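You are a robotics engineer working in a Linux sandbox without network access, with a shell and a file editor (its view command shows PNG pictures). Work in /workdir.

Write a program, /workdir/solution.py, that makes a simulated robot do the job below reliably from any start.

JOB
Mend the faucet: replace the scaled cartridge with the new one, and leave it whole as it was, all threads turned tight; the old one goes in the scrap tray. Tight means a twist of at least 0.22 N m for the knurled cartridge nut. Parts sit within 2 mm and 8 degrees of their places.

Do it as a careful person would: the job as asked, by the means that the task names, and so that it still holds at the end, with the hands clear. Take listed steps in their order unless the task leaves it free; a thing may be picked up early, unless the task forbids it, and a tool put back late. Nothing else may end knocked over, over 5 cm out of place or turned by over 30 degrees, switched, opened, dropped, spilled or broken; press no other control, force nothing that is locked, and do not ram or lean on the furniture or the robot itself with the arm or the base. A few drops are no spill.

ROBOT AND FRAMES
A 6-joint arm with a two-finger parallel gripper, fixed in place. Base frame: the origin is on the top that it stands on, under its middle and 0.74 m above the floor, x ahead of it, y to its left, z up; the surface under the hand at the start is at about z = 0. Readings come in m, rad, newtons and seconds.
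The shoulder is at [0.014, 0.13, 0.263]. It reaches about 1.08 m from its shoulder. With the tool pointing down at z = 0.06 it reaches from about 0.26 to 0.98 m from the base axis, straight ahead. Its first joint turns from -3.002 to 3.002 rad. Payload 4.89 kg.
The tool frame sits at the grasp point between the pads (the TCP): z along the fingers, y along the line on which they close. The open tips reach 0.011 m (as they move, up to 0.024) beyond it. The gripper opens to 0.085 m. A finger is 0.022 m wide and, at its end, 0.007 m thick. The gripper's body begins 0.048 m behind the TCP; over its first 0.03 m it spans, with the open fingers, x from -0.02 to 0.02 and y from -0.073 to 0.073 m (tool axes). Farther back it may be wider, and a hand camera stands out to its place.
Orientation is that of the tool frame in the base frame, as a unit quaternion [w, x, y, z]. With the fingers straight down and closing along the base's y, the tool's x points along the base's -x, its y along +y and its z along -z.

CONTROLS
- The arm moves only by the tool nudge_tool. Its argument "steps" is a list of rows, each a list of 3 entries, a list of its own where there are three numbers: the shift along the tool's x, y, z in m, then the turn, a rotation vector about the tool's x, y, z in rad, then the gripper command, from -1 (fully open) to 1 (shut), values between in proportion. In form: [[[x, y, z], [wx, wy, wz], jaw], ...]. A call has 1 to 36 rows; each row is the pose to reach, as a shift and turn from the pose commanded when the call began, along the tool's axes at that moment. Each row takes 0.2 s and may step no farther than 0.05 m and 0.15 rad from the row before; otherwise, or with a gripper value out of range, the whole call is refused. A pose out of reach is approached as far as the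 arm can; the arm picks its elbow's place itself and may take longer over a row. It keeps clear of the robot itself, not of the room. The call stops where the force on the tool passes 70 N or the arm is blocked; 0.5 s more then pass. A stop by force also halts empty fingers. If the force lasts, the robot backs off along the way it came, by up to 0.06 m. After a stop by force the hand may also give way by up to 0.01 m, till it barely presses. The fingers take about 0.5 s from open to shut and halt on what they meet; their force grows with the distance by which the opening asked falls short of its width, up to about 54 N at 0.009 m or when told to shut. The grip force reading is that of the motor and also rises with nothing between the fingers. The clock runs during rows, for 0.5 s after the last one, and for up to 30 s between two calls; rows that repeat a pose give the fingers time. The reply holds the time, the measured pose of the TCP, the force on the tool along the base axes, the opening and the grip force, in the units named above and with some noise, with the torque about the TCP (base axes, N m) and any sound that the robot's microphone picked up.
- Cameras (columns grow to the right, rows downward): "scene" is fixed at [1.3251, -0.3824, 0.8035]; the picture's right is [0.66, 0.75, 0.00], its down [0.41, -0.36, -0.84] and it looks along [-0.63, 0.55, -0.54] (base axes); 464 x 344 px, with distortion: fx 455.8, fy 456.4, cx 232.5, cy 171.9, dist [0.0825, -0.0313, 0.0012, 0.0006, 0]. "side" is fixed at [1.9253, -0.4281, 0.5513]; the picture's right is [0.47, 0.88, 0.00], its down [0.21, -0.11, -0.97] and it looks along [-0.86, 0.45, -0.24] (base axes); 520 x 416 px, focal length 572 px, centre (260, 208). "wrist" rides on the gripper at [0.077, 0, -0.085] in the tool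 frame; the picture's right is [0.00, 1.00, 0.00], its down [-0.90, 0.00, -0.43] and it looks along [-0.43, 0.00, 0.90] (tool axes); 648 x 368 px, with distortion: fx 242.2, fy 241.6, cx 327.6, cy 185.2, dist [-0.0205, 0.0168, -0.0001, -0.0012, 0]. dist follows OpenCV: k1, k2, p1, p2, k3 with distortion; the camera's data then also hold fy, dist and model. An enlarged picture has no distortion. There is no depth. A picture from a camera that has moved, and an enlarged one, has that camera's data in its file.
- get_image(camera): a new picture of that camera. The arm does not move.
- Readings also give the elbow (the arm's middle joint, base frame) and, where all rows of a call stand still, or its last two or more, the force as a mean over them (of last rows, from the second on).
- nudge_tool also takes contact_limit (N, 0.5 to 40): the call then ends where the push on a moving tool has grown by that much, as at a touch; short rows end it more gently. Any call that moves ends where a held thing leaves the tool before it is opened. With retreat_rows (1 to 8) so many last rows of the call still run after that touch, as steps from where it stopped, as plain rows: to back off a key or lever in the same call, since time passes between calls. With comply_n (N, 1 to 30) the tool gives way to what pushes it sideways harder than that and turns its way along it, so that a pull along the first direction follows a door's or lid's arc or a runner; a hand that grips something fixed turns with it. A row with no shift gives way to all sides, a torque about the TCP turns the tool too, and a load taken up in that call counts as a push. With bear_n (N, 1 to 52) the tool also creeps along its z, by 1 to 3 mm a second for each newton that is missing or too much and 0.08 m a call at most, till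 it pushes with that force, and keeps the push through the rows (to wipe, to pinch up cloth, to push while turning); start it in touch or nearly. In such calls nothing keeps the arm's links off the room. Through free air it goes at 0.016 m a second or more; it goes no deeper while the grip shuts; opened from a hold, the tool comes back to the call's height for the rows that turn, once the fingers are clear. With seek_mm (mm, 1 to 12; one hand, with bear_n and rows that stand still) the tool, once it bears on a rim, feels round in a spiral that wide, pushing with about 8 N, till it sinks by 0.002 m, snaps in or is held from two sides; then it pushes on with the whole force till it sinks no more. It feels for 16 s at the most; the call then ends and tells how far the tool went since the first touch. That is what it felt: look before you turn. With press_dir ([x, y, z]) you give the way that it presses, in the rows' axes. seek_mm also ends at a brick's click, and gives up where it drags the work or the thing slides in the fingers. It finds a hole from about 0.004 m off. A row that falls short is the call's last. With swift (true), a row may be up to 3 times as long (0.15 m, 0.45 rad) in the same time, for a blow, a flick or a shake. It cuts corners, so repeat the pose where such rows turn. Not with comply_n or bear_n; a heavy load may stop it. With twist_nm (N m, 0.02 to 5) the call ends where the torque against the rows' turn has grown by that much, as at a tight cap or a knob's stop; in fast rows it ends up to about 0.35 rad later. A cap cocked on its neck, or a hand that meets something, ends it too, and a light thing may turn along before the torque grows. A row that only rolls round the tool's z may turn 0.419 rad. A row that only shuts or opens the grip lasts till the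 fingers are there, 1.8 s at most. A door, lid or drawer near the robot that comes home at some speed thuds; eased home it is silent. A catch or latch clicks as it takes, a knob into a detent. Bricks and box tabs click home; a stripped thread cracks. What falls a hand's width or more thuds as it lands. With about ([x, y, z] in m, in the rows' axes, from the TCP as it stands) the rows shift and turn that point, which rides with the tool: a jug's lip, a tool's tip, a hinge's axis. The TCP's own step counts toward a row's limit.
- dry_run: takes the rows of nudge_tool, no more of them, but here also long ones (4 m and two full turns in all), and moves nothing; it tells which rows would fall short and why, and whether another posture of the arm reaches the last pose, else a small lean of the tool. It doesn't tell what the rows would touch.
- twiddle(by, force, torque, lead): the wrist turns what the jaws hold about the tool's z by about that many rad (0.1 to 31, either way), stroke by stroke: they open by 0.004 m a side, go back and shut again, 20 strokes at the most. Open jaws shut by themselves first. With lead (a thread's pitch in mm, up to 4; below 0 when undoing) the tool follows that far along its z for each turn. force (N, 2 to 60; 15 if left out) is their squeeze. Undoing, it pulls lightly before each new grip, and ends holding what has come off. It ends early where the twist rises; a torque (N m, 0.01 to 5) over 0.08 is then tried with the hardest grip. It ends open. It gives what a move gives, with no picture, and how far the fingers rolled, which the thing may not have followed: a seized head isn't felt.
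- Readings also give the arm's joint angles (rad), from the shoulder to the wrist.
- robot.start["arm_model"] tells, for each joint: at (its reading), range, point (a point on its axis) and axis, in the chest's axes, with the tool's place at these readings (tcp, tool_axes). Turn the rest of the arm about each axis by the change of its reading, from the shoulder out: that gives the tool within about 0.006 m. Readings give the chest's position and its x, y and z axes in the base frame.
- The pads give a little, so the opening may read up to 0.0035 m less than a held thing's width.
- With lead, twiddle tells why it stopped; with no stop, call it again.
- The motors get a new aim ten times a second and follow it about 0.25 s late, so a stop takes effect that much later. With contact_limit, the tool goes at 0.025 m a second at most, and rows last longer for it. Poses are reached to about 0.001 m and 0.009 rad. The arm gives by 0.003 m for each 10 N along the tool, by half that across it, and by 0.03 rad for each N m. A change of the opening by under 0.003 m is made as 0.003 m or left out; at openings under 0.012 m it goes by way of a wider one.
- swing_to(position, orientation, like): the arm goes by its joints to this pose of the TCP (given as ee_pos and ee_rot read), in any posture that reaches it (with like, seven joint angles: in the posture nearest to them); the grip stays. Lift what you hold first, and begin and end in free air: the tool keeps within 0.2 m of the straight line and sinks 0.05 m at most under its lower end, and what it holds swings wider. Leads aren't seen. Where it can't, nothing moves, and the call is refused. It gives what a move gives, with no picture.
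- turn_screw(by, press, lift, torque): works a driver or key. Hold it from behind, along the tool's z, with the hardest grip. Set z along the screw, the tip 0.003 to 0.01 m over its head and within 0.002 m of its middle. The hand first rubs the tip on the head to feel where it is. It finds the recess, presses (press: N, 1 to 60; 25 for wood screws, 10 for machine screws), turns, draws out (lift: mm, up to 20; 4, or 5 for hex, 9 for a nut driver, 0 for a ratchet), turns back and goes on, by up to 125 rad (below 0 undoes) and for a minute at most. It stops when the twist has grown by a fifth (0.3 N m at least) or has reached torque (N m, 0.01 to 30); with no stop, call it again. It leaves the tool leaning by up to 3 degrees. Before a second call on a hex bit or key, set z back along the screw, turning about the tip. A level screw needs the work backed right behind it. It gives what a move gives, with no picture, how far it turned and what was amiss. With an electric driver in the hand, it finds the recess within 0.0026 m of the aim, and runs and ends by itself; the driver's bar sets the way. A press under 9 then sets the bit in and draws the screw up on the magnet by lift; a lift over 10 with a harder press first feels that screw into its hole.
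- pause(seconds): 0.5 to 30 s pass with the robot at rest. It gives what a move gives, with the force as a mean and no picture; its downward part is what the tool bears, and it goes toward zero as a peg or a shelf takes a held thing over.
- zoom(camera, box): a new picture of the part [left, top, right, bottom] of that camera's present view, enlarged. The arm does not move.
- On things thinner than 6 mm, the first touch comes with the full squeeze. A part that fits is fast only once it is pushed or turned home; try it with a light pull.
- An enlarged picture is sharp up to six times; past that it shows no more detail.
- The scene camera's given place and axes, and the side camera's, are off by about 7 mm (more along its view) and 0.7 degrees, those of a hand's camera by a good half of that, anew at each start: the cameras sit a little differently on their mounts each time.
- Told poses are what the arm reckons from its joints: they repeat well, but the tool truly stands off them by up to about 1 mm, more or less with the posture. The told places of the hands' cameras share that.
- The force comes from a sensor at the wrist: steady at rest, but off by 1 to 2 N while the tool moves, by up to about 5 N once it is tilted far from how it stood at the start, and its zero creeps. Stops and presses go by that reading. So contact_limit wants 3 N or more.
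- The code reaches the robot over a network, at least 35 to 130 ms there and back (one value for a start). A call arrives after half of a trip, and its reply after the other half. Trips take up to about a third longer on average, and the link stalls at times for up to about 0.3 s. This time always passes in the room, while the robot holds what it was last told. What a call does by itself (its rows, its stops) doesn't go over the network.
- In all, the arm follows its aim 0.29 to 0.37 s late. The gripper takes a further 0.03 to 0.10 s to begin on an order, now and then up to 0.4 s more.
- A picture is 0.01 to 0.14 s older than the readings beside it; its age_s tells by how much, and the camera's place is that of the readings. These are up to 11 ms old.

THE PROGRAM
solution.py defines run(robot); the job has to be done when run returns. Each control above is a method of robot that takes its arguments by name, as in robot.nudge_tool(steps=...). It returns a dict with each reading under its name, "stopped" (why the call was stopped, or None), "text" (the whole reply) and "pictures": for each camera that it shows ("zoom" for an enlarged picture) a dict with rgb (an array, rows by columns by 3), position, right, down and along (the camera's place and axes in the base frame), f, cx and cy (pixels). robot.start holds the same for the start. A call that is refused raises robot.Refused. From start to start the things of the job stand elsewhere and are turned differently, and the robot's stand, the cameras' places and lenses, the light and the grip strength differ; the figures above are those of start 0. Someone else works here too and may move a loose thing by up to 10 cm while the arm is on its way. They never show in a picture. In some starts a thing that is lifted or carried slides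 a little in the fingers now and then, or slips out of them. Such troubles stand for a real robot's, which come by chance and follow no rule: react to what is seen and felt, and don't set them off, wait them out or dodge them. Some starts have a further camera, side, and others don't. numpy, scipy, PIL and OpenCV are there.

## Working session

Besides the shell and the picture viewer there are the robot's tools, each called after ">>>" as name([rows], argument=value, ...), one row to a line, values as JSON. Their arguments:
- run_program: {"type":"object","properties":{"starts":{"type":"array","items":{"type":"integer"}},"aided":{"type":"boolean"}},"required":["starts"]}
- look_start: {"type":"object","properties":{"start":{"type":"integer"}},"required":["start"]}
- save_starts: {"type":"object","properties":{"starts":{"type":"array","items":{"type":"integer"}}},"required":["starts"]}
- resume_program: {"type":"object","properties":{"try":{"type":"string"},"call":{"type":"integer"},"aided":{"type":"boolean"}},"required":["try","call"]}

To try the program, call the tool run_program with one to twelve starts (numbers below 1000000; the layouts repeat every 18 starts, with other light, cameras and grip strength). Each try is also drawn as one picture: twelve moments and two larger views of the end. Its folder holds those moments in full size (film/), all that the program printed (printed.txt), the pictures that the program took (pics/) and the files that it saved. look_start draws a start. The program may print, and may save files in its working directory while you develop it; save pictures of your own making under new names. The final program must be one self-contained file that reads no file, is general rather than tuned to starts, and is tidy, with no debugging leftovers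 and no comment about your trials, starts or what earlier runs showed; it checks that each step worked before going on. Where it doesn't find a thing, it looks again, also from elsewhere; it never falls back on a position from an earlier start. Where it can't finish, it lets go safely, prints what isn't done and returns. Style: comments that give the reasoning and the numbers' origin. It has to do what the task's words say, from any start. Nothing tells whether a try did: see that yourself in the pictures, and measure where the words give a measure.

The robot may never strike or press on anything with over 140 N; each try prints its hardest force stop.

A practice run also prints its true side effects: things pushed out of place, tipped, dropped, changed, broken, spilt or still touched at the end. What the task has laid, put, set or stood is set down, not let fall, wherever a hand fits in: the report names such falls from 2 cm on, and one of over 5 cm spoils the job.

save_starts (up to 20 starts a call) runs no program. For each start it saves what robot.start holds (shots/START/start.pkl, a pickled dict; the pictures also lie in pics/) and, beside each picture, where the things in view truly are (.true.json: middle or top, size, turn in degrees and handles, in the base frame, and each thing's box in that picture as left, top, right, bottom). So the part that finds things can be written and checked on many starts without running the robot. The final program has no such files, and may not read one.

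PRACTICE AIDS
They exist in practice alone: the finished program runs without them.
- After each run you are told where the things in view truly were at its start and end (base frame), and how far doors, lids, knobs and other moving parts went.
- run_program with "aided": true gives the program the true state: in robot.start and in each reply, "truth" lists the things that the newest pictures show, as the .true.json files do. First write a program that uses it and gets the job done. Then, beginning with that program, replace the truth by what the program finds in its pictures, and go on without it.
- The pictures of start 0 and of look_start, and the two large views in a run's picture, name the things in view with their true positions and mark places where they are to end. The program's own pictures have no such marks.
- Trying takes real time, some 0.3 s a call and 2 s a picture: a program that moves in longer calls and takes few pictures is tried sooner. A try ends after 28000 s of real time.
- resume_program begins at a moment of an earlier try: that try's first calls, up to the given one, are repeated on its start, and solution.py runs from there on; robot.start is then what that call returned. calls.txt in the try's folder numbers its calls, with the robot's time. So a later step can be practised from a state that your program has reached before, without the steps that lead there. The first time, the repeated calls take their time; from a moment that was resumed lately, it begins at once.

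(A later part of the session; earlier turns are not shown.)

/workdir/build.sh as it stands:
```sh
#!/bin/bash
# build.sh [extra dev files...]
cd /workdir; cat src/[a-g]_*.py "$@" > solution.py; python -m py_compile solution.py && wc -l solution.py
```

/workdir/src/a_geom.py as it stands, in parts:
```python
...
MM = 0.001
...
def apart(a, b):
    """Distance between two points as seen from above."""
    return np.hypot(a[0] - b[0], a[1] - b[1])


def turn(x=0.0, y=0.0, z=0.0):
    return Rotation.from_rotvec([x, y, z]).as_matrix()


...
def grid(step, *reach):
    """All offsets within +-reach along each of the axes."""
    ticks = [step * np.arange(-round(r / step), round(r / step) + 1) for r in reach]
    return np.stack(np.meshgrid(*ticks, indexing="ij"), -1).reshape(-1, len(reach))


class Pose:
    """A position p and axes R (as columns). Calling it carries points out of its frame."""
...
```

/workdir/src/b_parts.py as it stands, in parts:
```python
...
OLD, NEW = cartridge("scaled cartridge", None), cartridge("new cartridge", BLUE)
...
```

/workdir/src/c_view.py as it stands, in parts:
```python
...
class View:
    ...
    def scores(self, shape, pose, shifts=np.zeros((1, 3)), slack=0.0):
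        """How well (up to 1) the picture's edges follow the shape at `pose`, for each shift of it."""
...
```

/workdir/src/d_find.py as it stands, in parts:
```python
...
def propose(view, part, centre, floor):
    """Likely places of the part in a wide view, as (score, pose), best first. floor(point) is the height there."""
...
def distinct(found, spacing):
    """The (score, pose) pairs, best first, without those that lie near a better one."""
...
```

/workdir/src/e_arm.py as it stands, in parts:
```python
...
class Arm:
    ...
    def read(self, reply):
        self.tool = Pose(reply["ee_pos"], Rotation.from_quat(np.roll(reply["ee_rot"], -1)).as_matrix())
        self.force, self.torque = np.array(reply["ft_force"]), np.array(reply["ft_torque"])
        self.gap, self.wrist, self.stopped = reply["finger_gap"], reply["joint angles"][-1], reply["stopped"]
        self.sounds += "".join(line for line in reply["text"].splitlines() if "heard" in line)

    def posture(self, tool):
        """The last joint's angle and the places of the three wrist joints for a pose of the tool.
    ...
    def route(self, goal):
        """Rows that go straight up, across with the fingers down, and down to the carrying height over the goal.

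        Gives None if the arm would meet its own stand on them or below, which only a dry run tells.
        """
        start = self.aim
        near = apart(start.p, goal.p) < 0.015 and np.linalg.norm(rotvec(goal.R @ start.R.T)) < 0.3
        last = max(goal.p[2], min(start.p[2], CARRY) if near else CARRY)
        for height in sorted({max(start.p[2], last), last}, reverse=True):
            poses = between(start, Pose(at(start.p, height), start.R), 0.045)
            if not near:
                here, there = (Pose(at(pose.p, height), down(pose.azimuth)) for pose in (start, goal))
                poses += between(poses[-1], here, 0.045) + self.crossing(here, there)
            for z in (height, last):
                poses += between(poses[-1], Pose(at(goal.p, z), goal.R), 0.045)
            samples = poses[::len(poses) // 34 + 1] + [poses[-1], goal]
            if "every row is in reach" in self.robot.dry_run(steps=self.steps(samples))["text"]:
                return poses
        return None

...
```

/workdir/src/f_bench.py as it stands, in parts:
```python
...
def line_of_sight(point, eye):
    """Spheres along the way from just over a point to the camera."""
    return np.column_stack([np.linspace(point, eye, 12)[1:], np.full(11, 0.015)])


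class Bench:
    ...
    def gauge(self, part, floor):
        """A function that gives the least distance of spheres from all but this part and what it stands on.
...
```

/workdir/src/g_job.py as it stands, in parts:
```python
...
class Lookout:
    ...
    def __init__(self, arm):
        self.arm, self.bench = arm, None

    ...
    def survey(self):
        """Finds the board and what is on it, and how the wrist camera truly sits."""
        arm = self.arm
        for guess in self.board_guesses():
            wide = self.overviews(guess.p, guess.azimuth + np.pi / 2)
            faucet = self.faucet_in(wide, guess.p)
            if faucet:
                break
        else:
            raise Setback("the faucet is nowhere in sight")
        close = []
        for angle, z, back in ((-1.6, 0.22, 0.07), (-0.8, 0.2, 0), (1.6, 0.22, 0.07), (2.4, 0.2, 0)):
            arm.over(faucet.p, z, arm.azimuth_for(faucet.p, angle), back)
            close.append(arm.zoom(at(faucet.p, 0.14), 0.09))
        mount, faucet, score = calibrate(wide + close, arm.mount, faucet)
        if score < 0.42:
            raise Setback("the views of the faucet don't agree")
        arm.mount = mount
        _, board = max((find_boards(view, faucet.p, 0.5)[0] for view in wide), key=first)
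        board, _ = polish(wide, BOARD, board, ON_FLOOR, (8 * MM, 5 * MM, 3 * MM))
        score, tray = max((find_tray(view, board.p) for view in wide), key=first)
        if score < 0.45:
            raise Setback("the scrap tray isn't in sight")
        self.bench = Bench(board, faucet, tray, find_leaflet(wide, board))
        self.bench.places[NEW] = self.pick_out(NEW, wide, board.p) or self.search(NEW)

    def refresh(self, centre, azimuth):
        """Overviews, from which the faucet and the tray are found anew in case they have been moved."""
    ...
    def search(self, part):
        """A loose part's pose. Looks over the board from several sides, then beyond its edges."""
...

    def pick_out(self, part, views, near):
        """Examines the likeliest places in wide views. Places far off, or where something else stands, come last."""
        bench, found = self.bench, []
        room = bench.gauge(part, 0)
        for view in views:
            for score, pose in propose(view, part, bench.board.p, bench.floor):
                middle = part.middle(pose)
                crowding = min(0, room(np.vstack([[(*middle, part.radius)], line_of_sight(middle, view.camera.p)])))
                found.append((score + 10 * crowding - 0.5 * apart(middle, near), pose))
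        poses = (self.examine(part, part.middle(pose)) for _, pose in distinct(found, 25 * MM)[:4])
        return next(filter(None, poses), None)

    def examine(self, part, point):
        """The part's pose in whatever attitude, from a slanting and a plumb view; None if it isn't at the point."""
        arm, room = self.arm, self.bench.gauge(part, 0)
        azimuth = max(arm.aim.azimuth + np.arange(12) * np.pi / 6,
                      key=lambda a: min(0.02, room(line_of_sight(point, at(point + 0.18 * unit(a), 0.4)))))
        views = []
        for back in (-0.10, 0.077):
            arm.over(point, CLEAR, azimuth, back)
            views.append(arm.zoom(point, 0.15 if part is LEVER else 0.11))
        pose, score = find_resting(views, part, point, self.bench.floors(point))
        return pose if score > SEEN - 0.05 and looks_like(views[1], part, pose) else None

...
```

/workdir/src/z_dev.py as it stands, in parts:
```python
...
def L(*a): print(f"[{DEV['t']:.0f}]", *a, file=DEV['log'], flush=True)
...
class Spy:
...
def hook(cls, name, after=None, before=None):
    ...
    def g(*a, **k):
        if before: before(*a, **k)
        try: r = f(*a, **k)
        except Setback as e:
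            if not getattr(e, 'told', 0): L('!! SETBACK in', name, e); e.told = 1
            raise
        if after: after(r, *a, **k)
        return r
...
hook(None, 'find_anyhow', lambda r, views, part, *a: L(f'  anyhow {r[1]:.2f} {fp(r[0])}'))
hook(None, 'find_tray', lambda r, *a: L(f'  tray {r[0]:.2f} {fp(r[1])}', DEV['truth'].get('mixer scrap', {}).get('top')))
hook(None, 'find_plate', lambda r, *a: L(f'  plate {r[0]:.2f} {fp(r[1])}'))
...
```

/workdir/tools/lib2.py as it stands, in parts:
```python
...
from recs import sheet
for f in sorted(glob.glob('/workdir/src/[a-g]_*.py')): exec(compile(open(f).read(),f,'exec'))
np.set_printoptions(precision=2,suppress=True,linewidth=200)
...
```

```bash
cd /workdir; grep -v "  pic" runs/019_start1/log.txt | head -16 | cut -c1-450
```

```text
[4]     p=(469.4 310.6 360.0) az=90 ln=0 q7=1.96 F=(0.3 -0.3 -0.2) T=(0.05 0.04 0.00) gap=85.1
[4]   DRY 16 would fall short: row 12, 13, 14, 15, 16 (row 12: joint 6 at its end (1 is at the shoulder); short by 0.001 m and 1.92 rad; another posture of the arm reaches the last pose)
[4]   DRY 16 would fall short: row 12, 13, 14, 15, 16 (row 12: joint 6 at its end (1 is at the shoulder); short by 0.001 m and 1.937 rad; another posture of the arm reaches the last pose)
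[4]   DRY 16 would fall short: row 12, 13, 14, 15, 16 (row 12: joint 6 at its end (1 is at the shoulder); short by 0.002 m and 1.937 rad; another posture of the arm reaches the last pose)
[4]   DRY 16 would fall short: row 12, 13, 14, 15, 16 (row 12: joint 6 at its end (1 is at the shoulder); short by 0.002 m and 1.955 rad; another posture of the arm reaches the last pose)
[4]   DRY 16 would fall short: row 12, 13, 14, 15, 16 (row 12: joint 6 at its end (1 is at the shoulder); short by 0.002 m and 1.955 rad; another posture of the arm reaches the last pose)
[4]   DRY 17 would fall short: row 13, 14, 15, 16, 17 (row 13: joint 6 at its end (1 is at the shoulder); short by 0.002 m and 1.972 rad; another posture of the arm reaches the last pose)
[4]   DRY 17 would fall short: row 13, 14, 15, 16, 17 (row 13: joint 6 at its end (1 is at the shoulder); short by 0.001 m and 1.972 rad; another posture of the arm reaches the last pose)
[4]   DRY 17 would fall short: row 13, 14, 15, 16, 17 (row 13: joint 6 at its end (1 is at the shoulder); short by 0.001 m and 1.972 rad; another posture of the arm reaches the last pose)
[4] == recover
[6]     p=(469.4 310.6 360.0) az=90 ln=0 q7=1.96 F=(-0.1 -0.2 -0.3) T=(0.03 0.00 0.00) gap=85.1
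[8]     p=(470.3 310.0 360.2) az=90 ln=0 q7=1.96 F=(-0.2 -0.1 -0.2) T=(0.00 -0.03 0.00) gap=85.1
[8]   DRY 16 would fall short: row 12, 13, 14, 15, 16 (row 12: joint 6 at its end (1 is at the shoulder); short by 0.001 m and 1.92 rad; another posture of the arm reaches the last pose)
[8]   DRY 16 would fall short: row 12, 13, 14, 15, 16 (row 12: joint 6 at its end (1 is at the shoulder); short by 0.001 m and 1.92 rad; another posture of the arm reaches the last pose)
[8]   DRY 16 would fall short: row 12, 13, 14, 15, 16 (row 12: joint 6 at its end (1 is at the shoulder); short by 0.001 m and 1.92 rad; another posture of the arm reaches the last pose)
[8]   DRY 16 would fall short: row 12, 13, 14, 15, 16 (row 12: joint 6 at its end (1 is at the shoulder); short by 0.001 m and 1.92 rad; another posture of the arm reaches the last pose)
```

```bash
cd /workdir; cat > tools/ed.py <<'E'
def sub(p,a,b):
    s=open(p).read(); assert s.count(a)==1,(p,a,s.count(a)); open(p,'w').write(s.replace(a,b))
def cut(p,a,b,new):
    s=open(p).read(); i=s.index(a); j=s.index(b,i); open(p,'w').write(s[:i]+new+s[j:])
G,P,V,F,A,B,J,D=['/workdir/src/'+x+'.py' for x in 'a_geom b_parts c_view d_find e_arm f_bench g_job z_dev'.split()]
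E
python - <<'E'
exec(open('tools/ed.py').read())
sub(A,"""            samples = poses[::len(poses) // 34 + 1] + [poses[-1], goal]
""","""            # The roll is left out of the question, as a dry run takes a long one the wrong way round.
            samples = [pose * Pose(R=turn(z=self.wrist - self.posture(pose)[0]))
                       for pose in poses[::len(poses) // 34 + 1] + [poses[-1], goal]]
""")
sub(J,"self.arm, self.bench = arm, None","self.arm, self.bench, self.first_views = arm, None, []")
sub(J,"""        self.bench.places[NEW] = self.pick_out(NEW, wide, board.p) or self.search(NEW)
""","""        self.bench.places[NEW] = self.pick_out(NEW, wide, board.p) or self.search(NEW)
        self.first_views = wide
""")
cut(J,"    def pick_out(","    def examine(",'''    def pick_out(self, part, views, near):
        """Examines the likeliest places in wide views; those far off, or taken by something else, come last.

        What looked the same in the first overviews is some other thing, unless it has the part's own colour.
        """
        bench, found = self.bench, []
        room, nearby = bench.gauge(part, 0), grid(1.5 * MM, 4.5 * MM, 4.5 * MM, 0)
        for view in views:
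            for score, pose in propose(view, part, bench.board.p, bench.floor):
                if not part.hue:
                    score -= max(old.scores(part.rough, pose, nearby, 1.2 * MM).max() for old in self.first_views)
                middle = part.middle(pose)
                crowding = min(0, room(np.vstack([[(*middle, part.radius)], line_of_sight(middle, view.camera.p)])))
                if score > 0.15:
                    found.append((score + 5 * crowding - 0.5 * apart(middle, near), pose))
        poses = (self.examine(part, part.middle(pose)) for _, pose in distinct(found, 25 * MM)[:3])
        return next(filter(None, poses), None)

''')
E
./build.sh src/z_dev.py
cat > tools/sum2.py <<'E'
import sys,re,glob
for d in sorted(glob.glob(f'/workdir/runs/{sys.argv[1]}_start*'),key=lambda d:int(d.split('start')[1])):
    t=open(d+'/log.txt').read(); g=lambda p:re.findall(p,t)
    mn=lambda x:f'{min(map(float,x)):.2f}' if x else '-'
    conf=g(r'standing (\S+) moved.*\n.*CONFIRM \D+ \('); plate=g(r'standing (\S+) moved.*\n(?:.*pic.*\n.*HAND|.*ONFAUCET)')
    onf=g(r'ONFAUCET \D+ (\d\.\d+) off seat \(.*?\) \('); hand=g(r'HAND (\D+) (\S+) slide \((.*?)\) rot \((.*?)\).*ERR \((.*?)\)')
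    tw=re.findall(r'TWIST (.*)',t)
    print(d.split('/')[-1],'cal',g(r'CAL (\S+)'),'conf',mn(conf),'plate',mn(plate),'onf',mn(onf),'hand',mn([h[1] for h in hand]),'ex',g(r'RESTING (\S+)'),'tw',tw[-1:] )
    for h in hand:
        e=[float(x) for x in h[4].split()]; s=[float(x) for x in h[2].split()]
        if max(map(abs,e))>1.5 or abs(s[2])>.1: print('    ',h)
    for l in t.split('\n'):
        if re.search('SETBACK|DROPPED|Traceback|Error|== (search|tip)|EXAMINE.*None|SEEK',l): print('    ',l[:170])
E
python - <<'E'
exec(open('/workdir/tools/ed.py').read())
sub(D,"hook(None, 'find_tray'","""hook(None, 'find_resting', lambda r, *a: L(f'  RESTING {r[1]:.2f}'))
hook(Arm, 'twist', lambda r, a: L(f'  TWIST {r:.2f}'))
hook(Arm, 'rows', None, lambda a, *x, **k: 'seek_mm' in k and L('SEEK'))
hook(None, 'find_tray'""")
E
./build.sh src/z_dev.py
```

```text
1498 solution.py
1501 solution.py
```

>>> run_program(starts=[1,2,8,12,15,17], aided=true)

```text
start 1: the program ran to its end; ended at 576 s after 403 calls; force stops 0; side effects: none; picture: runs/020_start1/film.png
truly, at the start (base frame, m): mixer faucet body middle [0.467, 0.208, 0.057], turned -9.0 degrees; new cartridge middle [0.64, 0.343, 0.041], turned -143.0 degrees; faucet sleeve middle [0.472, 0.24, 0.105], turned -9.0 degrees; mixer faucet lever middle [0.468, 0.212, 0.137], turned -9.0 degrees; mixer scrap top [0.443, 0.376, 0.016], turned -61.0 degrees; beige work board middle [0.464, 0.282, 0.006], turned 0.0 degrees; scrap tray middle [0.443, 0.376, 0.023], turned -61.0 degrees; mesh strainer middle [0.84, 0.1, 0.01], turned -9.0 degrees
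truly, at the end (base frame, m): mixer faucet body middle [0.467, 0.208, 0.057], turned -10.0 degrees; new cartridge middle [0.473, 0.24, 0.107], turned -10.0 degrees; faucet sleeve middle [0.472, 0.24, 0.105], turned -10.0 degrees; mixer faucet lever middle [0.467, 0.213, 0.137], turned -10.0 degrees; scaled cartridge middle [0.444, 0.375, 0.045], turned 0.0 degrees; mixer scrap top [0.443, 0.376, 0.016], turned -61.0 degrees; scrap tray middle [0.443, 0.376, 0.023], turned -61.0 degrees; beige work board middle [0.464, 0.282, 0.006], turned 0.0 degrees; faucet leaflet middle [0.455, 0.582, 0.133], turned 0.0 degrees
Setback: the part slipped out of the fingers
Setback: the part slipped out of the fingers
The faucet is mended.

start 2: the program ran to its end; ended at 495 s after 334 calls; force stops 0; side effects: none; picture: runs/020_start2/film.png
truly, at the start (base frame, m): mixer faucet body middle [0.378, 0.122, 0.057], turned 25.0 degrees; new cartridge middle [0.616, 0.183, 0.041], turned 104.0 degrees; faucet sleeve middle [0.364, 0.152, 0.105], turned 25.0 degrees; mixer faucet lever middle [0.376, 0.126, 0.137], turned 25.0 degrees; mixer scrap top [0.617, 0.054, 0.016], turned 115.0 degrees; scrap tray middle [0.617, 0.054, 0.023], turned 115.0 degrees; beige work board middle [0.457, 0.122, 0.006], turned -16.0 degrees; mesh strainer middle [0.79, 0.0, 0.01], turned -9.0 degrees
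truly, at the end (base frame, m): mixer faucet body middle [0.377, 0.121, 0.057], turned 23.0 degrees; new cartridge middle [0.366, 0.152, 0.107], turned 19.0 degrees; faucet sleeve middle [0.364, 0.151, 0.105], turned 23.0 degrees; mixer faucet lever middle [0.374, 0.125, 0.137], turned 19.0 degrees; scaled cartridge middle [0.619, 0.056, 0.045], turned 24.0 degrees; mixer scrap top [0.617, 0.054, 0.016], turned 115.0 degrees; scrap tray middle [0.617, 0.054, 0.023], turned 115.0 degrees; mesh strainer middle [0.79, 0.0, 0.01], turned -9.0 degrees; beige work board middle [0.457, 0.122, 0.006], turned -16.0 degrees
The faucet is mended.

start 8: the program ran to its end; ended at 550 s after 401 calls; force stops 0; side effects: none; picture: runs/020_start8/film.png
truly, at the start (base frame, m): mixer faucet body middle [0.418, 0.229, 0.057], turned 42.0 degrees; new cartridge middle [0.556, 0.296, 0.041], turned 173.0 degrees; faucet sleeve middle [0.397, 0.254, 0.105], turned 42.0 degrees; mixer faucet lever middle [0.416, 0.232, 0.137], turned 42.0 degrees; mixer scrap top [0.651, 0.218, 0.016], turned -21.0 degrees; faucet leaflet middle [0.377, 0.525, 0.133], turned -10.0 degrees; beige work board middle [0.446, 0.217, 0.006], turned 1.0 degrees; scrap tray middle [0.651, 0.218, 0.023], turned -21.0 degrees
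truly, at the end (base frame, m): mixer faucet body middle [0.418, 0.23, 0.057], turned 41.0 degrees; new cartridge middle [0.398, 0.255, 0.107], turned 41.0 degrees; faucet sleeve middle [0.397, 0.254, 0.105], turned 33.0 degrees; mixer faucet lever middle [0.416, 0.233, 0.137], turned 42.0 degrees; scaled cartridge middle [0.653, 0.219, 0.045], turned 39.0 degrees; mixer scrap top [0.651, 0.218, 0.016], turned -21.0 degrees; scrap tray middle [0.651, 0.218, 0.023], turned -21.0 degrees; mesh strainer middle [0.79, 0.05, 0.01], turned -9.0 degrees; beige work board middle [0.446, 0.217, 0.006], turned 1.0 degrees
Setback: the part slipped out of the fingers
The faucet is mended.

start 12: the program ran to its end; ended at 701 s after 496 calls; force stops 0; side effects: none; picture: runs/020_start12/film.png
truly, at the start (base frame, m): mixer faucet body middle [0.322, -0.496, 0.057], turned 116.0 degrees; new cartridge middle [0.188, -0.375, 0.041], turned -43.0 degrees; faucet sleeve middle [0.293, -0.511, 0.105], turned 116.0 degrees; mixer faucet lever middle [0.318, -0.498, 0.137], turned 116.0 degrees; mixer scrap top [0.326, -0.256, 0.016], turned 104.0 degrees; scrap tray middle [0.326, -0.256, 0.023], turned 104.0 degrees; mesh strainer middle [0.45, -0.11, 0.01], turned 81.0 degrees; beige work board middle [0.307, -0.431, 0.006], turned 104.0 degrees
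truly, at the end (base frame, m): mixer faucet body middle [0.322, -0.496, 0.057], turned 114.0 degrees; new cartridge middle [0.292, -0.508, 0.107], turned 112.0 degrees; faucet sleeve middle [0.292, -0.51, 0.105], turned 111.0 degrees; mixer faucet lever middle [0.319, -0.499, 0.137], turned 113.0 degrees; scaled cartridge middle [0.325, -0.254, 0.045], turned 105.0 degrees; mixer scrap top [0.327, -0.256, 0.016], turned 104.0 degrees; scrap tray middle [0.327, -0.256, 0.023], turned 104.0 degrees; beige work board middle [0.307, -0.431, 0.006], turned 104.0 degrees; mesh strainer middle [0.45, -0.11, 0.01], turned 81.0 degrees; faucet leaflet middle [-0.043, -0.483, 0.133], turned 85.0 degrees
The faucet is mended.

start 15: the program ran to its end; ended at 453 s after 292 calls; force stops 0; side effects: none; picture: runs/020_start15/film.png
truly, at the start (base frame, m): mixer faucet body middle [0.192, -0.5, 0.057], turned -64.0 degrees; new cartridge middle [0.293, -0.65, 0.041], turned -152.0 degrees; faucet sleeve middle [0.221, -0.486, 0.105], turned -64.0 degrees; mixer faucet lever middle [0.196, -0.498, 0.137], turned -64.0 degrees; mixer scrap top [0.236, -0.753, 0.016], turned 44.0 degrees; nail brush middle [0.61, 0.105, 0.011], turned 170.0 degrees; salts carton middle [0.495, 0.105, 0.01], turned -175.0 degrees; balm tin middle [0.605, 0.185, 0.01], turned 90.0 degrees; lavender soap middle [0.49, 0.185, 0.011], turned 175.0 degrees; teal gift box inner wall middle [0.56, 0.279, 0.002], turned to -0.0 degrees (shut 90.0, open 0.0); teal gift box wall top middle [0.56, 0.307, 0.002], turned to -0.0 degrees (shut 90.0, open 0.0)
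truly, at the end (base frame, m): mixer faucet body middle [0.192, -0.5, 0.057], turned -64.0 degrees; new cartridge middle [0.222, -0.487, 0.107], turned -65.0 degrees; faucet sleeve middle [0.222, -0.486, 0.105], turned -64.0 degrees; mixer faucet lever middle [0.196, -0.498, 0.137], turned -65.0 degrees; scaled cartridge middle [0.235, -0.755, 0.045], turned -75.0 degrees; mixer scrap top [0.236, -0.753, 0.016], turned 44.0 degrees; scrap tray middle [0.236, -0.753, 0.023], turned 44.0 degrees; mesh strainer middle [0.1, -0.84, 0.01], turned -99.0 degrees; beige work board middle [0.227, -0.543, 0.006], turned -98.0 degrees
truly, parts that move: teal gift box inner wall turns from 90 (shut) to 0 (open) degrees: -0 at the start, -0 to -0 on the way, -0 at the end; teal gift box wall top turns from 90 (shut) to 0 (open) degrees: -0 at the start, -0 to -0 on the way, -0 at the end
The faucet is mended.

start 17: the program ran to its end; ended at 526 s after 353 calls; force stops 0; side effects: none; picture: runs/020_start17/film.png
truly, at the start (base frame, m): mixer faucet body middle [0.346, 0.143, 0.057], turned -33.0 degrees; new cartridge middle [0.457, 0.394, 0.023], turned 176.0 degrees; faucet sleeve middle [0.364, 0.171, 0.105], turned -33.0 degrees; mixer faucet lever middle [0.349, 0.147, 0.137], turned -33.0 degrees; mixer scrap top [0.596, 0.223, 0.016], turned -92.0 degrees; scrap tray middle [0.596, 0.223, 0.023], turned -92.0 degrees; mesh strainer middle [0.74, 0.05, 0.01], turned -9.0 degrees; beige work board middle [0.391, 0.218, 0.006], turned -2.0 degrees
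truly, at the end (base frame, m): mixer faucet body middle [0.347, 0.144, 0.057], turned -33.0 degrees; new cartridge middle [0.366, 0.17, 0.107], turned -32.0 degrees; faucet sleeve middle [0.365, 0.171, 0.105], turned -38.0 degrees; mixer faucet lever middle [0.349, 0.147, 0.137], turned -33.0 degrees; scaled cartridge middle [0.597, 0.222, 0.045], turned -33.0 degrees; mixer scrap top [0.597, 0.223, 0.016], turned -92.0 degrees; scrap tray middle [0.597, 0.223, 0.023], turned -92.0 degrees; beige work board middle [0.391, 0.218, 0.006], turned -2.0 degrees; mesh strainer middle [0.74, 0.05, 0.01], turned -9.0 degrees
The faucet is mended.
```

```bash
cd /workdir; python tools/sum2.py 020; grep -h -A70 "torque grew" runs/020_start1/log.txt | awk '/TWIST/{print s, $0; s=""; next} /T=/{match($0,/T=\([^)]*\)/); split(substr($0,RSTART+3,RLENGTH-4),a," "); s=s" "a[3]}' | head -12
```

```text
020_start1 cal ['0.58'] conf 0.77 plate 0.85 onf 0.68 hand 0.73 ex ['0.85', '0.81', '0.86'] tw ['0.46']
     ('new cartridge', '0.81', '1.3 0.0 0.7', '-0.1 -0.1 -0.1', '-0.2 0.0 -0.5')
     ('cartridge nut', '0.90', '0.7 -0.2 0.3', '0.0 -0.2 0.0', '-0.7 -0.6 -0.1')
     ('lever', '0.77', '0.7 -0.1 0.4', '-0.2 2.1 4.6', '-0.4 0.4 0.4')
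     [438] !! SETBACK in rows the part slipped out of the fingers
     [442] == search lever
     [513] !! SETBACK in rows the part slipped out of the fingers
     [534] SEEK
020_start2 cal ['0.55'] conf 0.72 plate 0.74 onf 0.72 hand 0.80 ex ['0.68', '0.60'] tw ['0.59']
     ('new cartridge', '0.80', '-0.7 -0.2 0.8', '-0.2 2.9 -3.9', '0.1 -0.5 -0.7')
     ('lever', '0.83', '-0.4 -0.1 0.8', '0.1 -0.0 0.1', '0.7 -1.1 0.0')
     [454] SEEK
020_start8 cal ['0.57'] conf 0.80 plate 0.68 onf 0.49 hand 0.79 ex ['0.79', '0.83'] tw ['0.42']
     ('sleeve', '0.82', '1.3 0.3 -0.5', '0.1 0.4 -0.0', '-0.1 1.1 -0.3')
     ('sleeve', '0.81', '1.4 0.3 -1.3', '0.0 0.4 -0.0', '0.3 0.7 0.4')
     [456] !! SETBACK in rows the part slipped out of the fingers
020_start12 cal ['0.52'] conf 0.75 plate 0.66 onf 0.73 hand 0.77 ex ['0.82', '0.70'] tw ['0.35']
     ('new cartridge', '0.77', '-1.0 1.2 0.4', '0.1 0.9 -0.9', '-0.6 -0.1 -1.2')
     ('cartridge nut', '0.83', '-0.7 0.8 -0.6', '0.0 -0.4 0.0', '-0.7 -0.5 0.6')
     ('lever', '0.85', '-0.7 0.8 0.3', '-0.0 -0.1 -0.2', '-0.3 -0.0 0.0')
     [625] SEEK
020_start15 cal ['0.56'] conf 0.76 plate 0.77 onf 0.63 hand 0.72 ex ['0.82', '0.72'] tw ['0.43']
     [425] SEEK
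020_start17 cal ['0.63'] conf 0.75 plate 0.75 onf 0.65 hand 0.74 ex ['0.74', '0.69', '0.82', '0.78'] tw ['0.45']
     [197] == tip new cartridge
     [237] == tip new cartridge
     [452] SEEK
 -0.09 0.16 0.13 0.13 0.13 0.11 0.08 [337]   TWIST 0.13
 -0.10 0.17 0.21 -0.18 0.21 -0.11 [344]   TWIST 0.17
 0.31 0.20 0.27 0.25 0.23 0.24 [351]   TWIST 0.24
 0.00 0.22 -0.08 0.20 -0.19 0.11 [358]   TWIST 0.11
 0.49 0.40 0.42 0.20 0.05 -0.28 [365]   TWIST 0.20
 0.47 0.25 0.20 -0.02 -0.08 -0.11 [372]   TWIST -0.02
 0.62 0.32 0.28 0.27 0.23 0.19 [379]   TWIST 0.27
 0.50 0.10 0.49 0.51 0.46 0.31 [386]   TWIST 0.46
```

```bash
cd /workdir && ls && wc -l src/*.py && cat build.sh && cat src/a_geom.py src/b_parts.py
```

```text
__pycache__
build.sh
old
pics
runs
shots
solution.py
src
start0
tools
view
   171 src/a_geom.py
    96 src/arm.py
    89 src/b_parts.py
   148 src/c_view.py
   230 src/d_find.py
    66 src/dev.py
     6 src/e1.py
    43 src/e2.py
    42 src/e3.py
    36 src/e4.py
   129 src/e5.py
    13 src/e6.py
   212 src/e_arm.py
    58 src/f_bench.py
   512 src/g_job.py
    45 src/v0.py
    19 src/x1.py
    24 src/y_drop.py
    81 src/z_dev.py
  2020 total
#!/bin/bash
# build.sh [extra dev files...]
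cd /workdir; cat src/[a-g]_*.py "$@" > solution.py; python -m py_compile solution.py && wc -l solution.py
import copy
import itertools
from operator import itemgetter

import cv2
import numpy as np
from scipy.optimize import least_squares
from scipy.spatial.transform import Rotation

MM = 0.001
DEG = np.pi / 180
UP = np.array([0.0, 0.0, 1.0])
first, second = itemgetter(0), itemgetter(1)


# ---------------------------------------------------------------- geometry

def unit(azimuth):
    return np.array([np.cos(azimuth), np.sin(azimuth), 0.0])


def heading(vector):
    return np.arctan2(vector[1], vector[0])


def wrap(angle):
    return (angle + np.pi) % (2 * np.pi) - np.pi


def at(point, z):
    return np.array([point[0], point[1], z])


def apart(a, b):
    """Distance between two points as seen from above."""
    return np.hypot(a[0] - b[0], a[1] - b[1])


def turn(x=0.0, y=0.0, z=0.0):
    return Rotation.from_rotvec([x, y, z]).as_matrix()


def rotvec(R):
    return Rotation.from_matrix(R).as_rotvec()


def down(azimuth, lean=0.0):
    """Tool axes with the fingers down and the camera towards `azimuth`; a lean raises the camera's side."""
    return turn(z=azimuth) @ turn(x=np.pi) @ turn(y=lean)


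def grid(step, *reach):
    """All offsets within +-reach along each of the axes."""
    ticks = [step * np.arange(-round(r / step), round(r / step) + 1) for r in reach]
    return np.stack(np.meshgrid(*ticks, indexing="ij"), -1).reshape(-1, len(reach))


class Pose:
    """A position p and axes R (as columns). Calling it carries points out of its frame."""

    def __init__(self, p=(0, 0, 0), R=np.eye(3)):
        self.p, self.R = np.array(p, float), np.array(R, float)

    def __call__(self, points):
        return np.asarray(points, float) @ self.R.T + self.p

    def __mul__(self, other):
        return Pose(self(other.p), self.R @ other.R)

    def __add__(self, shift):
        return Pose(self.p + shift, self.R)

    def inverse(self):
        return Pose(-self.p @ self.R, self.R.T)

    def changed(self, change):
        """Shifted by change[:3] and turned about its own origin by change[3:], along the outer axes."""
        return Pose(self.p + change[:3], turn(*change[3:]) @ self.R)

    @property
    def azimuth(self):
        return heading(self.R[:, 0])

    @property
    def tilt(self):
        return np.arccos(np.clip(self.R[2, 2], -1, 1))


class Shape:
    """The edges of a rigid thing, given in mm in its own frame.

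    tubes: (inner radius, outer radius, bottom, top) about z; they hide edges and have two side lines.
    boxes: (low corner, high corner); they hide edges.
    rings: level circles (radius, z) or (radius, z, x, y).
    paths: chains of straight edges.
    """

    def __init__(self, tubes=(), boxes=(), rings=(), paths=(), spacing=2.5):
        self.tubes, self.boxes = np.reshape(tubes, (-1, 4)) * MM, np.reshape(boxes, (-1, 2, 3)) * MM
        self.spacing = spacing * MM
        pieces = [self.ring(*np.multiply(ring, MM)) for ring in rings]
        pieces += [self.line(a, b) for path in paths for a, b in itertools.pairwise(np.multiply(path, MM))]
        self.fixed = np.concatenate([np.zeros((0, 6))] + pieces)

    def ring(self, radius, z, x=0.0, y=0.0):
        angle = np.linspace(0, 2 * np.pi, max(16, int(2 * np.pi * radius / self.spacing)), endpoint=False)
        c, s = np.cos(angle), np.sin(angle)
        return np.column_stack([x + radius * c, y + radius * s, z + 0 * c, -s, c, 0 * c])

    def line(self, a, b):
        length = np.linalg.norm(b - a)
        count = max(2, int(length / self.spacing + 0.6))
        points = a + np.outer((np.arange(count) + 0.5) / count, b - a)
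        return np.hstack([points, np.tile((b - a) / length, (count, 1))])

    def edges(self, eye):
        """Rows of point and direction for every edge, with the tubes' side lines as seen from `eye`."""
        pieces = [self.fixed]
        for _, radius, bottom, top in self.tubes:
            spread = np.arccos(min(1.0, radius / max(np.hypot(*eye[:2]), 1e-6)))
            for side in (-spread, spread):
                foot = radius * unit(heading(eye) + side)
                pieces.append(self.line(at(foot, bottom), at(foot, top)))
        return np.concatenate(pieces)

    def hides(self, points, eye):
        """Whether the line from each point to the eye cuts a solid. Solids are shrunk so as to spare their own edges."""
        skin, ray = 0.15 * MM, eye - points + 1e-9
        hidden = np.zeros(len(points), bool)
        for low, high in self.boxes:
            a, b = (low + skin - points) / ray, (high - skin - points) / ray
            hidden |= np.maximum(a, b).min(1) > np.maximum(np.minimum(a, b).max(1), 0)
        flat = (ray[:, :2] ** 2).sum(1)
        nearest = -(points[:, :2] * ray[:, :2]).sum(1) / flat
        miss = (points[:, :2] ** 2).sum(1) - flat * nearest ** 2
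        for inner, outer, bottom, top in self.tubes:
            a, b = (bottom + skin - points[:, 2]) / ray[:, 2], (top - skin - points[:, 2]) / ray[:, 2]
            wall, bore = (np.sqrt(np.maximum(r * r - miss, 0) / flat) for r in (outer - skin, inner + skin))
            enter = np.maximum(np.maximum(np.minimum(a, b), nearest - wall), 0)
            leave = np.minimum(np.maximum(a, b), nearest + wall)
            hidden |= (leave > enter) & ~((inner > 0) & (enter > nearest - bore) & (leave < nearest + bore))
        return hidden

    def outline(self, eye):
        """The edges seen from `eye`, less those that run along the line of sight and so show no direction."""
        edges = self.edges(eye)
        ray = eye - edges[:, :3]
        across = np.abs((ray * edges[:, 3:]).sum(1)) < 0.97 * np.linalg.norm(ray, axis=1)
        return edges[across & ~self.hides(edges[:, :3], eye)]

    def __add__(self, other):
        both = copy.copy(self)
        for name in ("tubes", "boxes", "fixed"):
            setattr(both, name, np.concatenate([getattr(self, name), getattr(other, name)]))
        return both

    def raised(self, z):
        moved = copy.copy(self)
        moved.tubes, moved.boxes = self.tubes + [0, 0, z, z], self.boxes + z * UP
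        moved.fixed = self.fixed + [0, 0, z, 0, 0, 0]
        return moved


def rectangle(x0, x1, y0, y1, z):
    return [(x0, y0, z), (x1, y0, z), (x1, y1, z), (x0, y1, z), (x0, y0, z)]



def placed(balls, pose):
    """Rows of (x, y, z, radius) carried out of the pose's frame."""
    return np.column_stack([pose(balls[:, :3]), balls[:, 3]])

# ---------------------------------------------------------------- the things of the job
# Sizes are in mm, measured on enlarged pictures from the wrist camera. A part's origin is the middle of its
# underside, its z the faucet's axis and its x the way the spout points when the part is in place.

BOARD_TOP, PLATE_TOP, TRAY_FLOOR, TRAY_RIM = 12 * MM, 27 * MM, 16 * MM, 34 * MM
BOARD_SIZE, PLATE_SIZE, TRAY_SIZE = (0.48, 0.28), (0.10, 0.13), (0.10, 0.08)

BOARD = Shape(paths=[rectangle(-240, 240, -140, 140, 0)], spacing=12)
PLATE = Shape(paths=[rectangle(-50, 50, -65, 65, 15)], spacing=5,
              boxes=[((-50, -65, 0), (50, 65, 15)), ((0, -14, 45), (115, 14, 64))])
FOOT = PLATE + Shape(boxes=[((-22, -22, 15), (22, 22, 110))])
BODY = PLATE + Shape(tubes=[(0, 23.5, 15, 75.5), (13.7, 16.1, 75.5, 89.6)],
                     rings=[(23.5, 75.5), (16.1, 89.6), (13.7, 89.6)])


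class Part:
    """A loose part of the faucet.

    rough, marks: its edges that don't depend on a turn about z, and those that do; shape: all that it shows.
    radius, crown: its radius at the underside and at the top.
    seat: its underside's height over the board when it is in place.
    hold: the TCP's height over its underside in an upright grip; width: the fingers' gap in that grip.
    waist: the height on its axis at which it is pinched when it doesn't stand.
    sides: from how many sides it can be gripped upright.
    balls: spheres (x, y, z, radius) that enclose it.
    hue: (channel, channel, least log ratio of the two) of its colour, if it has a telling one.
    """

    def __init__(self, name, shape, *, radius, crown, height, seat, hold, width, waist, sides, balls,
                 marks=None, blur=Shape(), hue=None):
        self.name, self.sides, self.hue, self.marks = name, sides, hue, marks
        self.shape, self.rough = shape + (marks or Shape()), shape + blur
        self.radius, self.crown, self.height, self.seat = radius * MM, crown * MM, height * MM, seat * MM
        if marks:
            self.marks = copy.copy(self.shape)
            self.marks.fixed = marks.fixed
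        self.hold, self.width, self.waist, self.balls = hold * MM, width * MM, waist * MM, np.array(balls) * MM
        self.keyed = marks is not None
        self.opening = self.span = 2 * self.radius + 14 * MM

    def middle(self, pose):
        return pose([0, 0, self.height / 2])

    def resting(self, tilt, azimuth=0.0):
        """Its pose upright, lying or upside down on a floor at z = 0, with its middle over the origin."""
        R = turn(z=azimuth) @ turn(y=tilt)
        return Pose(max(self.radius * np.sin(tilt), self.height / 2 * abs(np.cos(tilt))) * UP
                    - self.height / 2 * R[:, 2], R)


def cartridge(name, hue):
    barrel = Shape(tubes=[(0, 12.4, 2, 34.2), (0, 8.4, 34.2, 42)], spacing=1.8,
                   rings=[(12.4, 2), (12.4, 11), (12.4, 34.2), (8.4, 34.2), (8.4, 42)])
    stem = Shape(boxes=[((-4, -4, 42), (4, 4, 57.7))], spacing=1.5,
                 paths=[rectangle(-4, 4, -4, 4, 57.7)] + [[(x, y, 42), (x, y, 57)] for x in (-4, 4) for y in (-4, 4)])
    key = Shape(boxes=[((-3.3, 12, 13), (3.3, 15.7, 28.9))], spacing=1,
                paths=[rectangle(-3.3, 3.3, 12.4, 15.7, 28.9)[1:]] + [[(x, 15.7, 14), (x, 15.7, 28)] for x in (-3.3, 3.3)])
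    round_stem = Shape(tubes=[(0, 4.6, 42, 57.7)], rings=[(4.6, 57.7)], spacing=1.8)
    # The tips reach 24 mm past the TCP, so at hold=67 they pinch the square stem just over the collar.
    return Part(name, barrel, marks=stem + key, blur=round_stem, hue=hue, radius=12.5, crown=4, height=58, seat=66,
                hold=67, width=8, waist=21, sides=4, balls=[(0, 0, 10, 16), (0, 0, 28, 16), (0, 0, 50, 9)])


BLUE, BRASS = (2, 0, 0.45), (0, 2, 0.8)
OLD, NEW = cartridge("scaled cartridge", None), cartridge("new cartridge", BLUE)
NUT = Part("cartridge nut", Shape(tubes=[(9.2, 20.2, 0, 22.3)], rings=[(20.1, 22.3), (9.2, 23), (20.2, 0.2)]),
           hue=BRASS, radius=19.5, crown=19.5, height=23, seat=81, hold=24.5, width=39, waist=11.5, sides=12,
           balls=[(0, 0, 11, 22)])
SLEEVE = Part("sleeve", Shape(tubes=[(10, 23.5, 0, 30)], boxes=[((-14, -14, 0), (14, 14, 32.9))],
                              rings=[(20, 33), (9.9, 33), (23.5, 0)]),
              radius=23, crown=21, height=33, seat=76, hold=27, width=46, waist=16.5, sides=12, balls=[(0, 0, 16, 26)])
HUB = Shape(tubes=[(0, 21, 1.2, 17.5)], boxes=[((-13, -13, 2), (13, 13, 19.3))], rings=[(19, 19.4), (21, 1.2)])
HANDLE = Shape(boxes=[((15, -7, 14), (78, 7, 19))], rings=[(3, 19.4, 6, 4), (3, 19.4, 6, -4)],
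               paths=[[(22, -6.5, 19.7), (77, -6.5, 24.7), (77, 6.5, 24.7), (22, 6.5, 19.7)]])
# The lever is gripped high: lower down the fingers would also pinch the wider sleeve under it.
LEVER = Part("lever", HUB, marks=HANDLE, radius=21, crown=19, height=19.4, seat=112, hold=25, width=42, waist=10, sides=2,
             balls=[(0, 0, 10, 22), (35, 0, 19, 11), (53, 0, 20, 11), (71, 0, 22, 11)])


def faucet_shape(parts):
    return sum((part.shape.raised(part.seat) for part in parts), BODY)


def under(part):
    """What is on the body before this part goes on."""
    order = [NEW, NUT, SLEEVE, LEVER]
    return [] if part is OLD else order[:order.index(part)]
```

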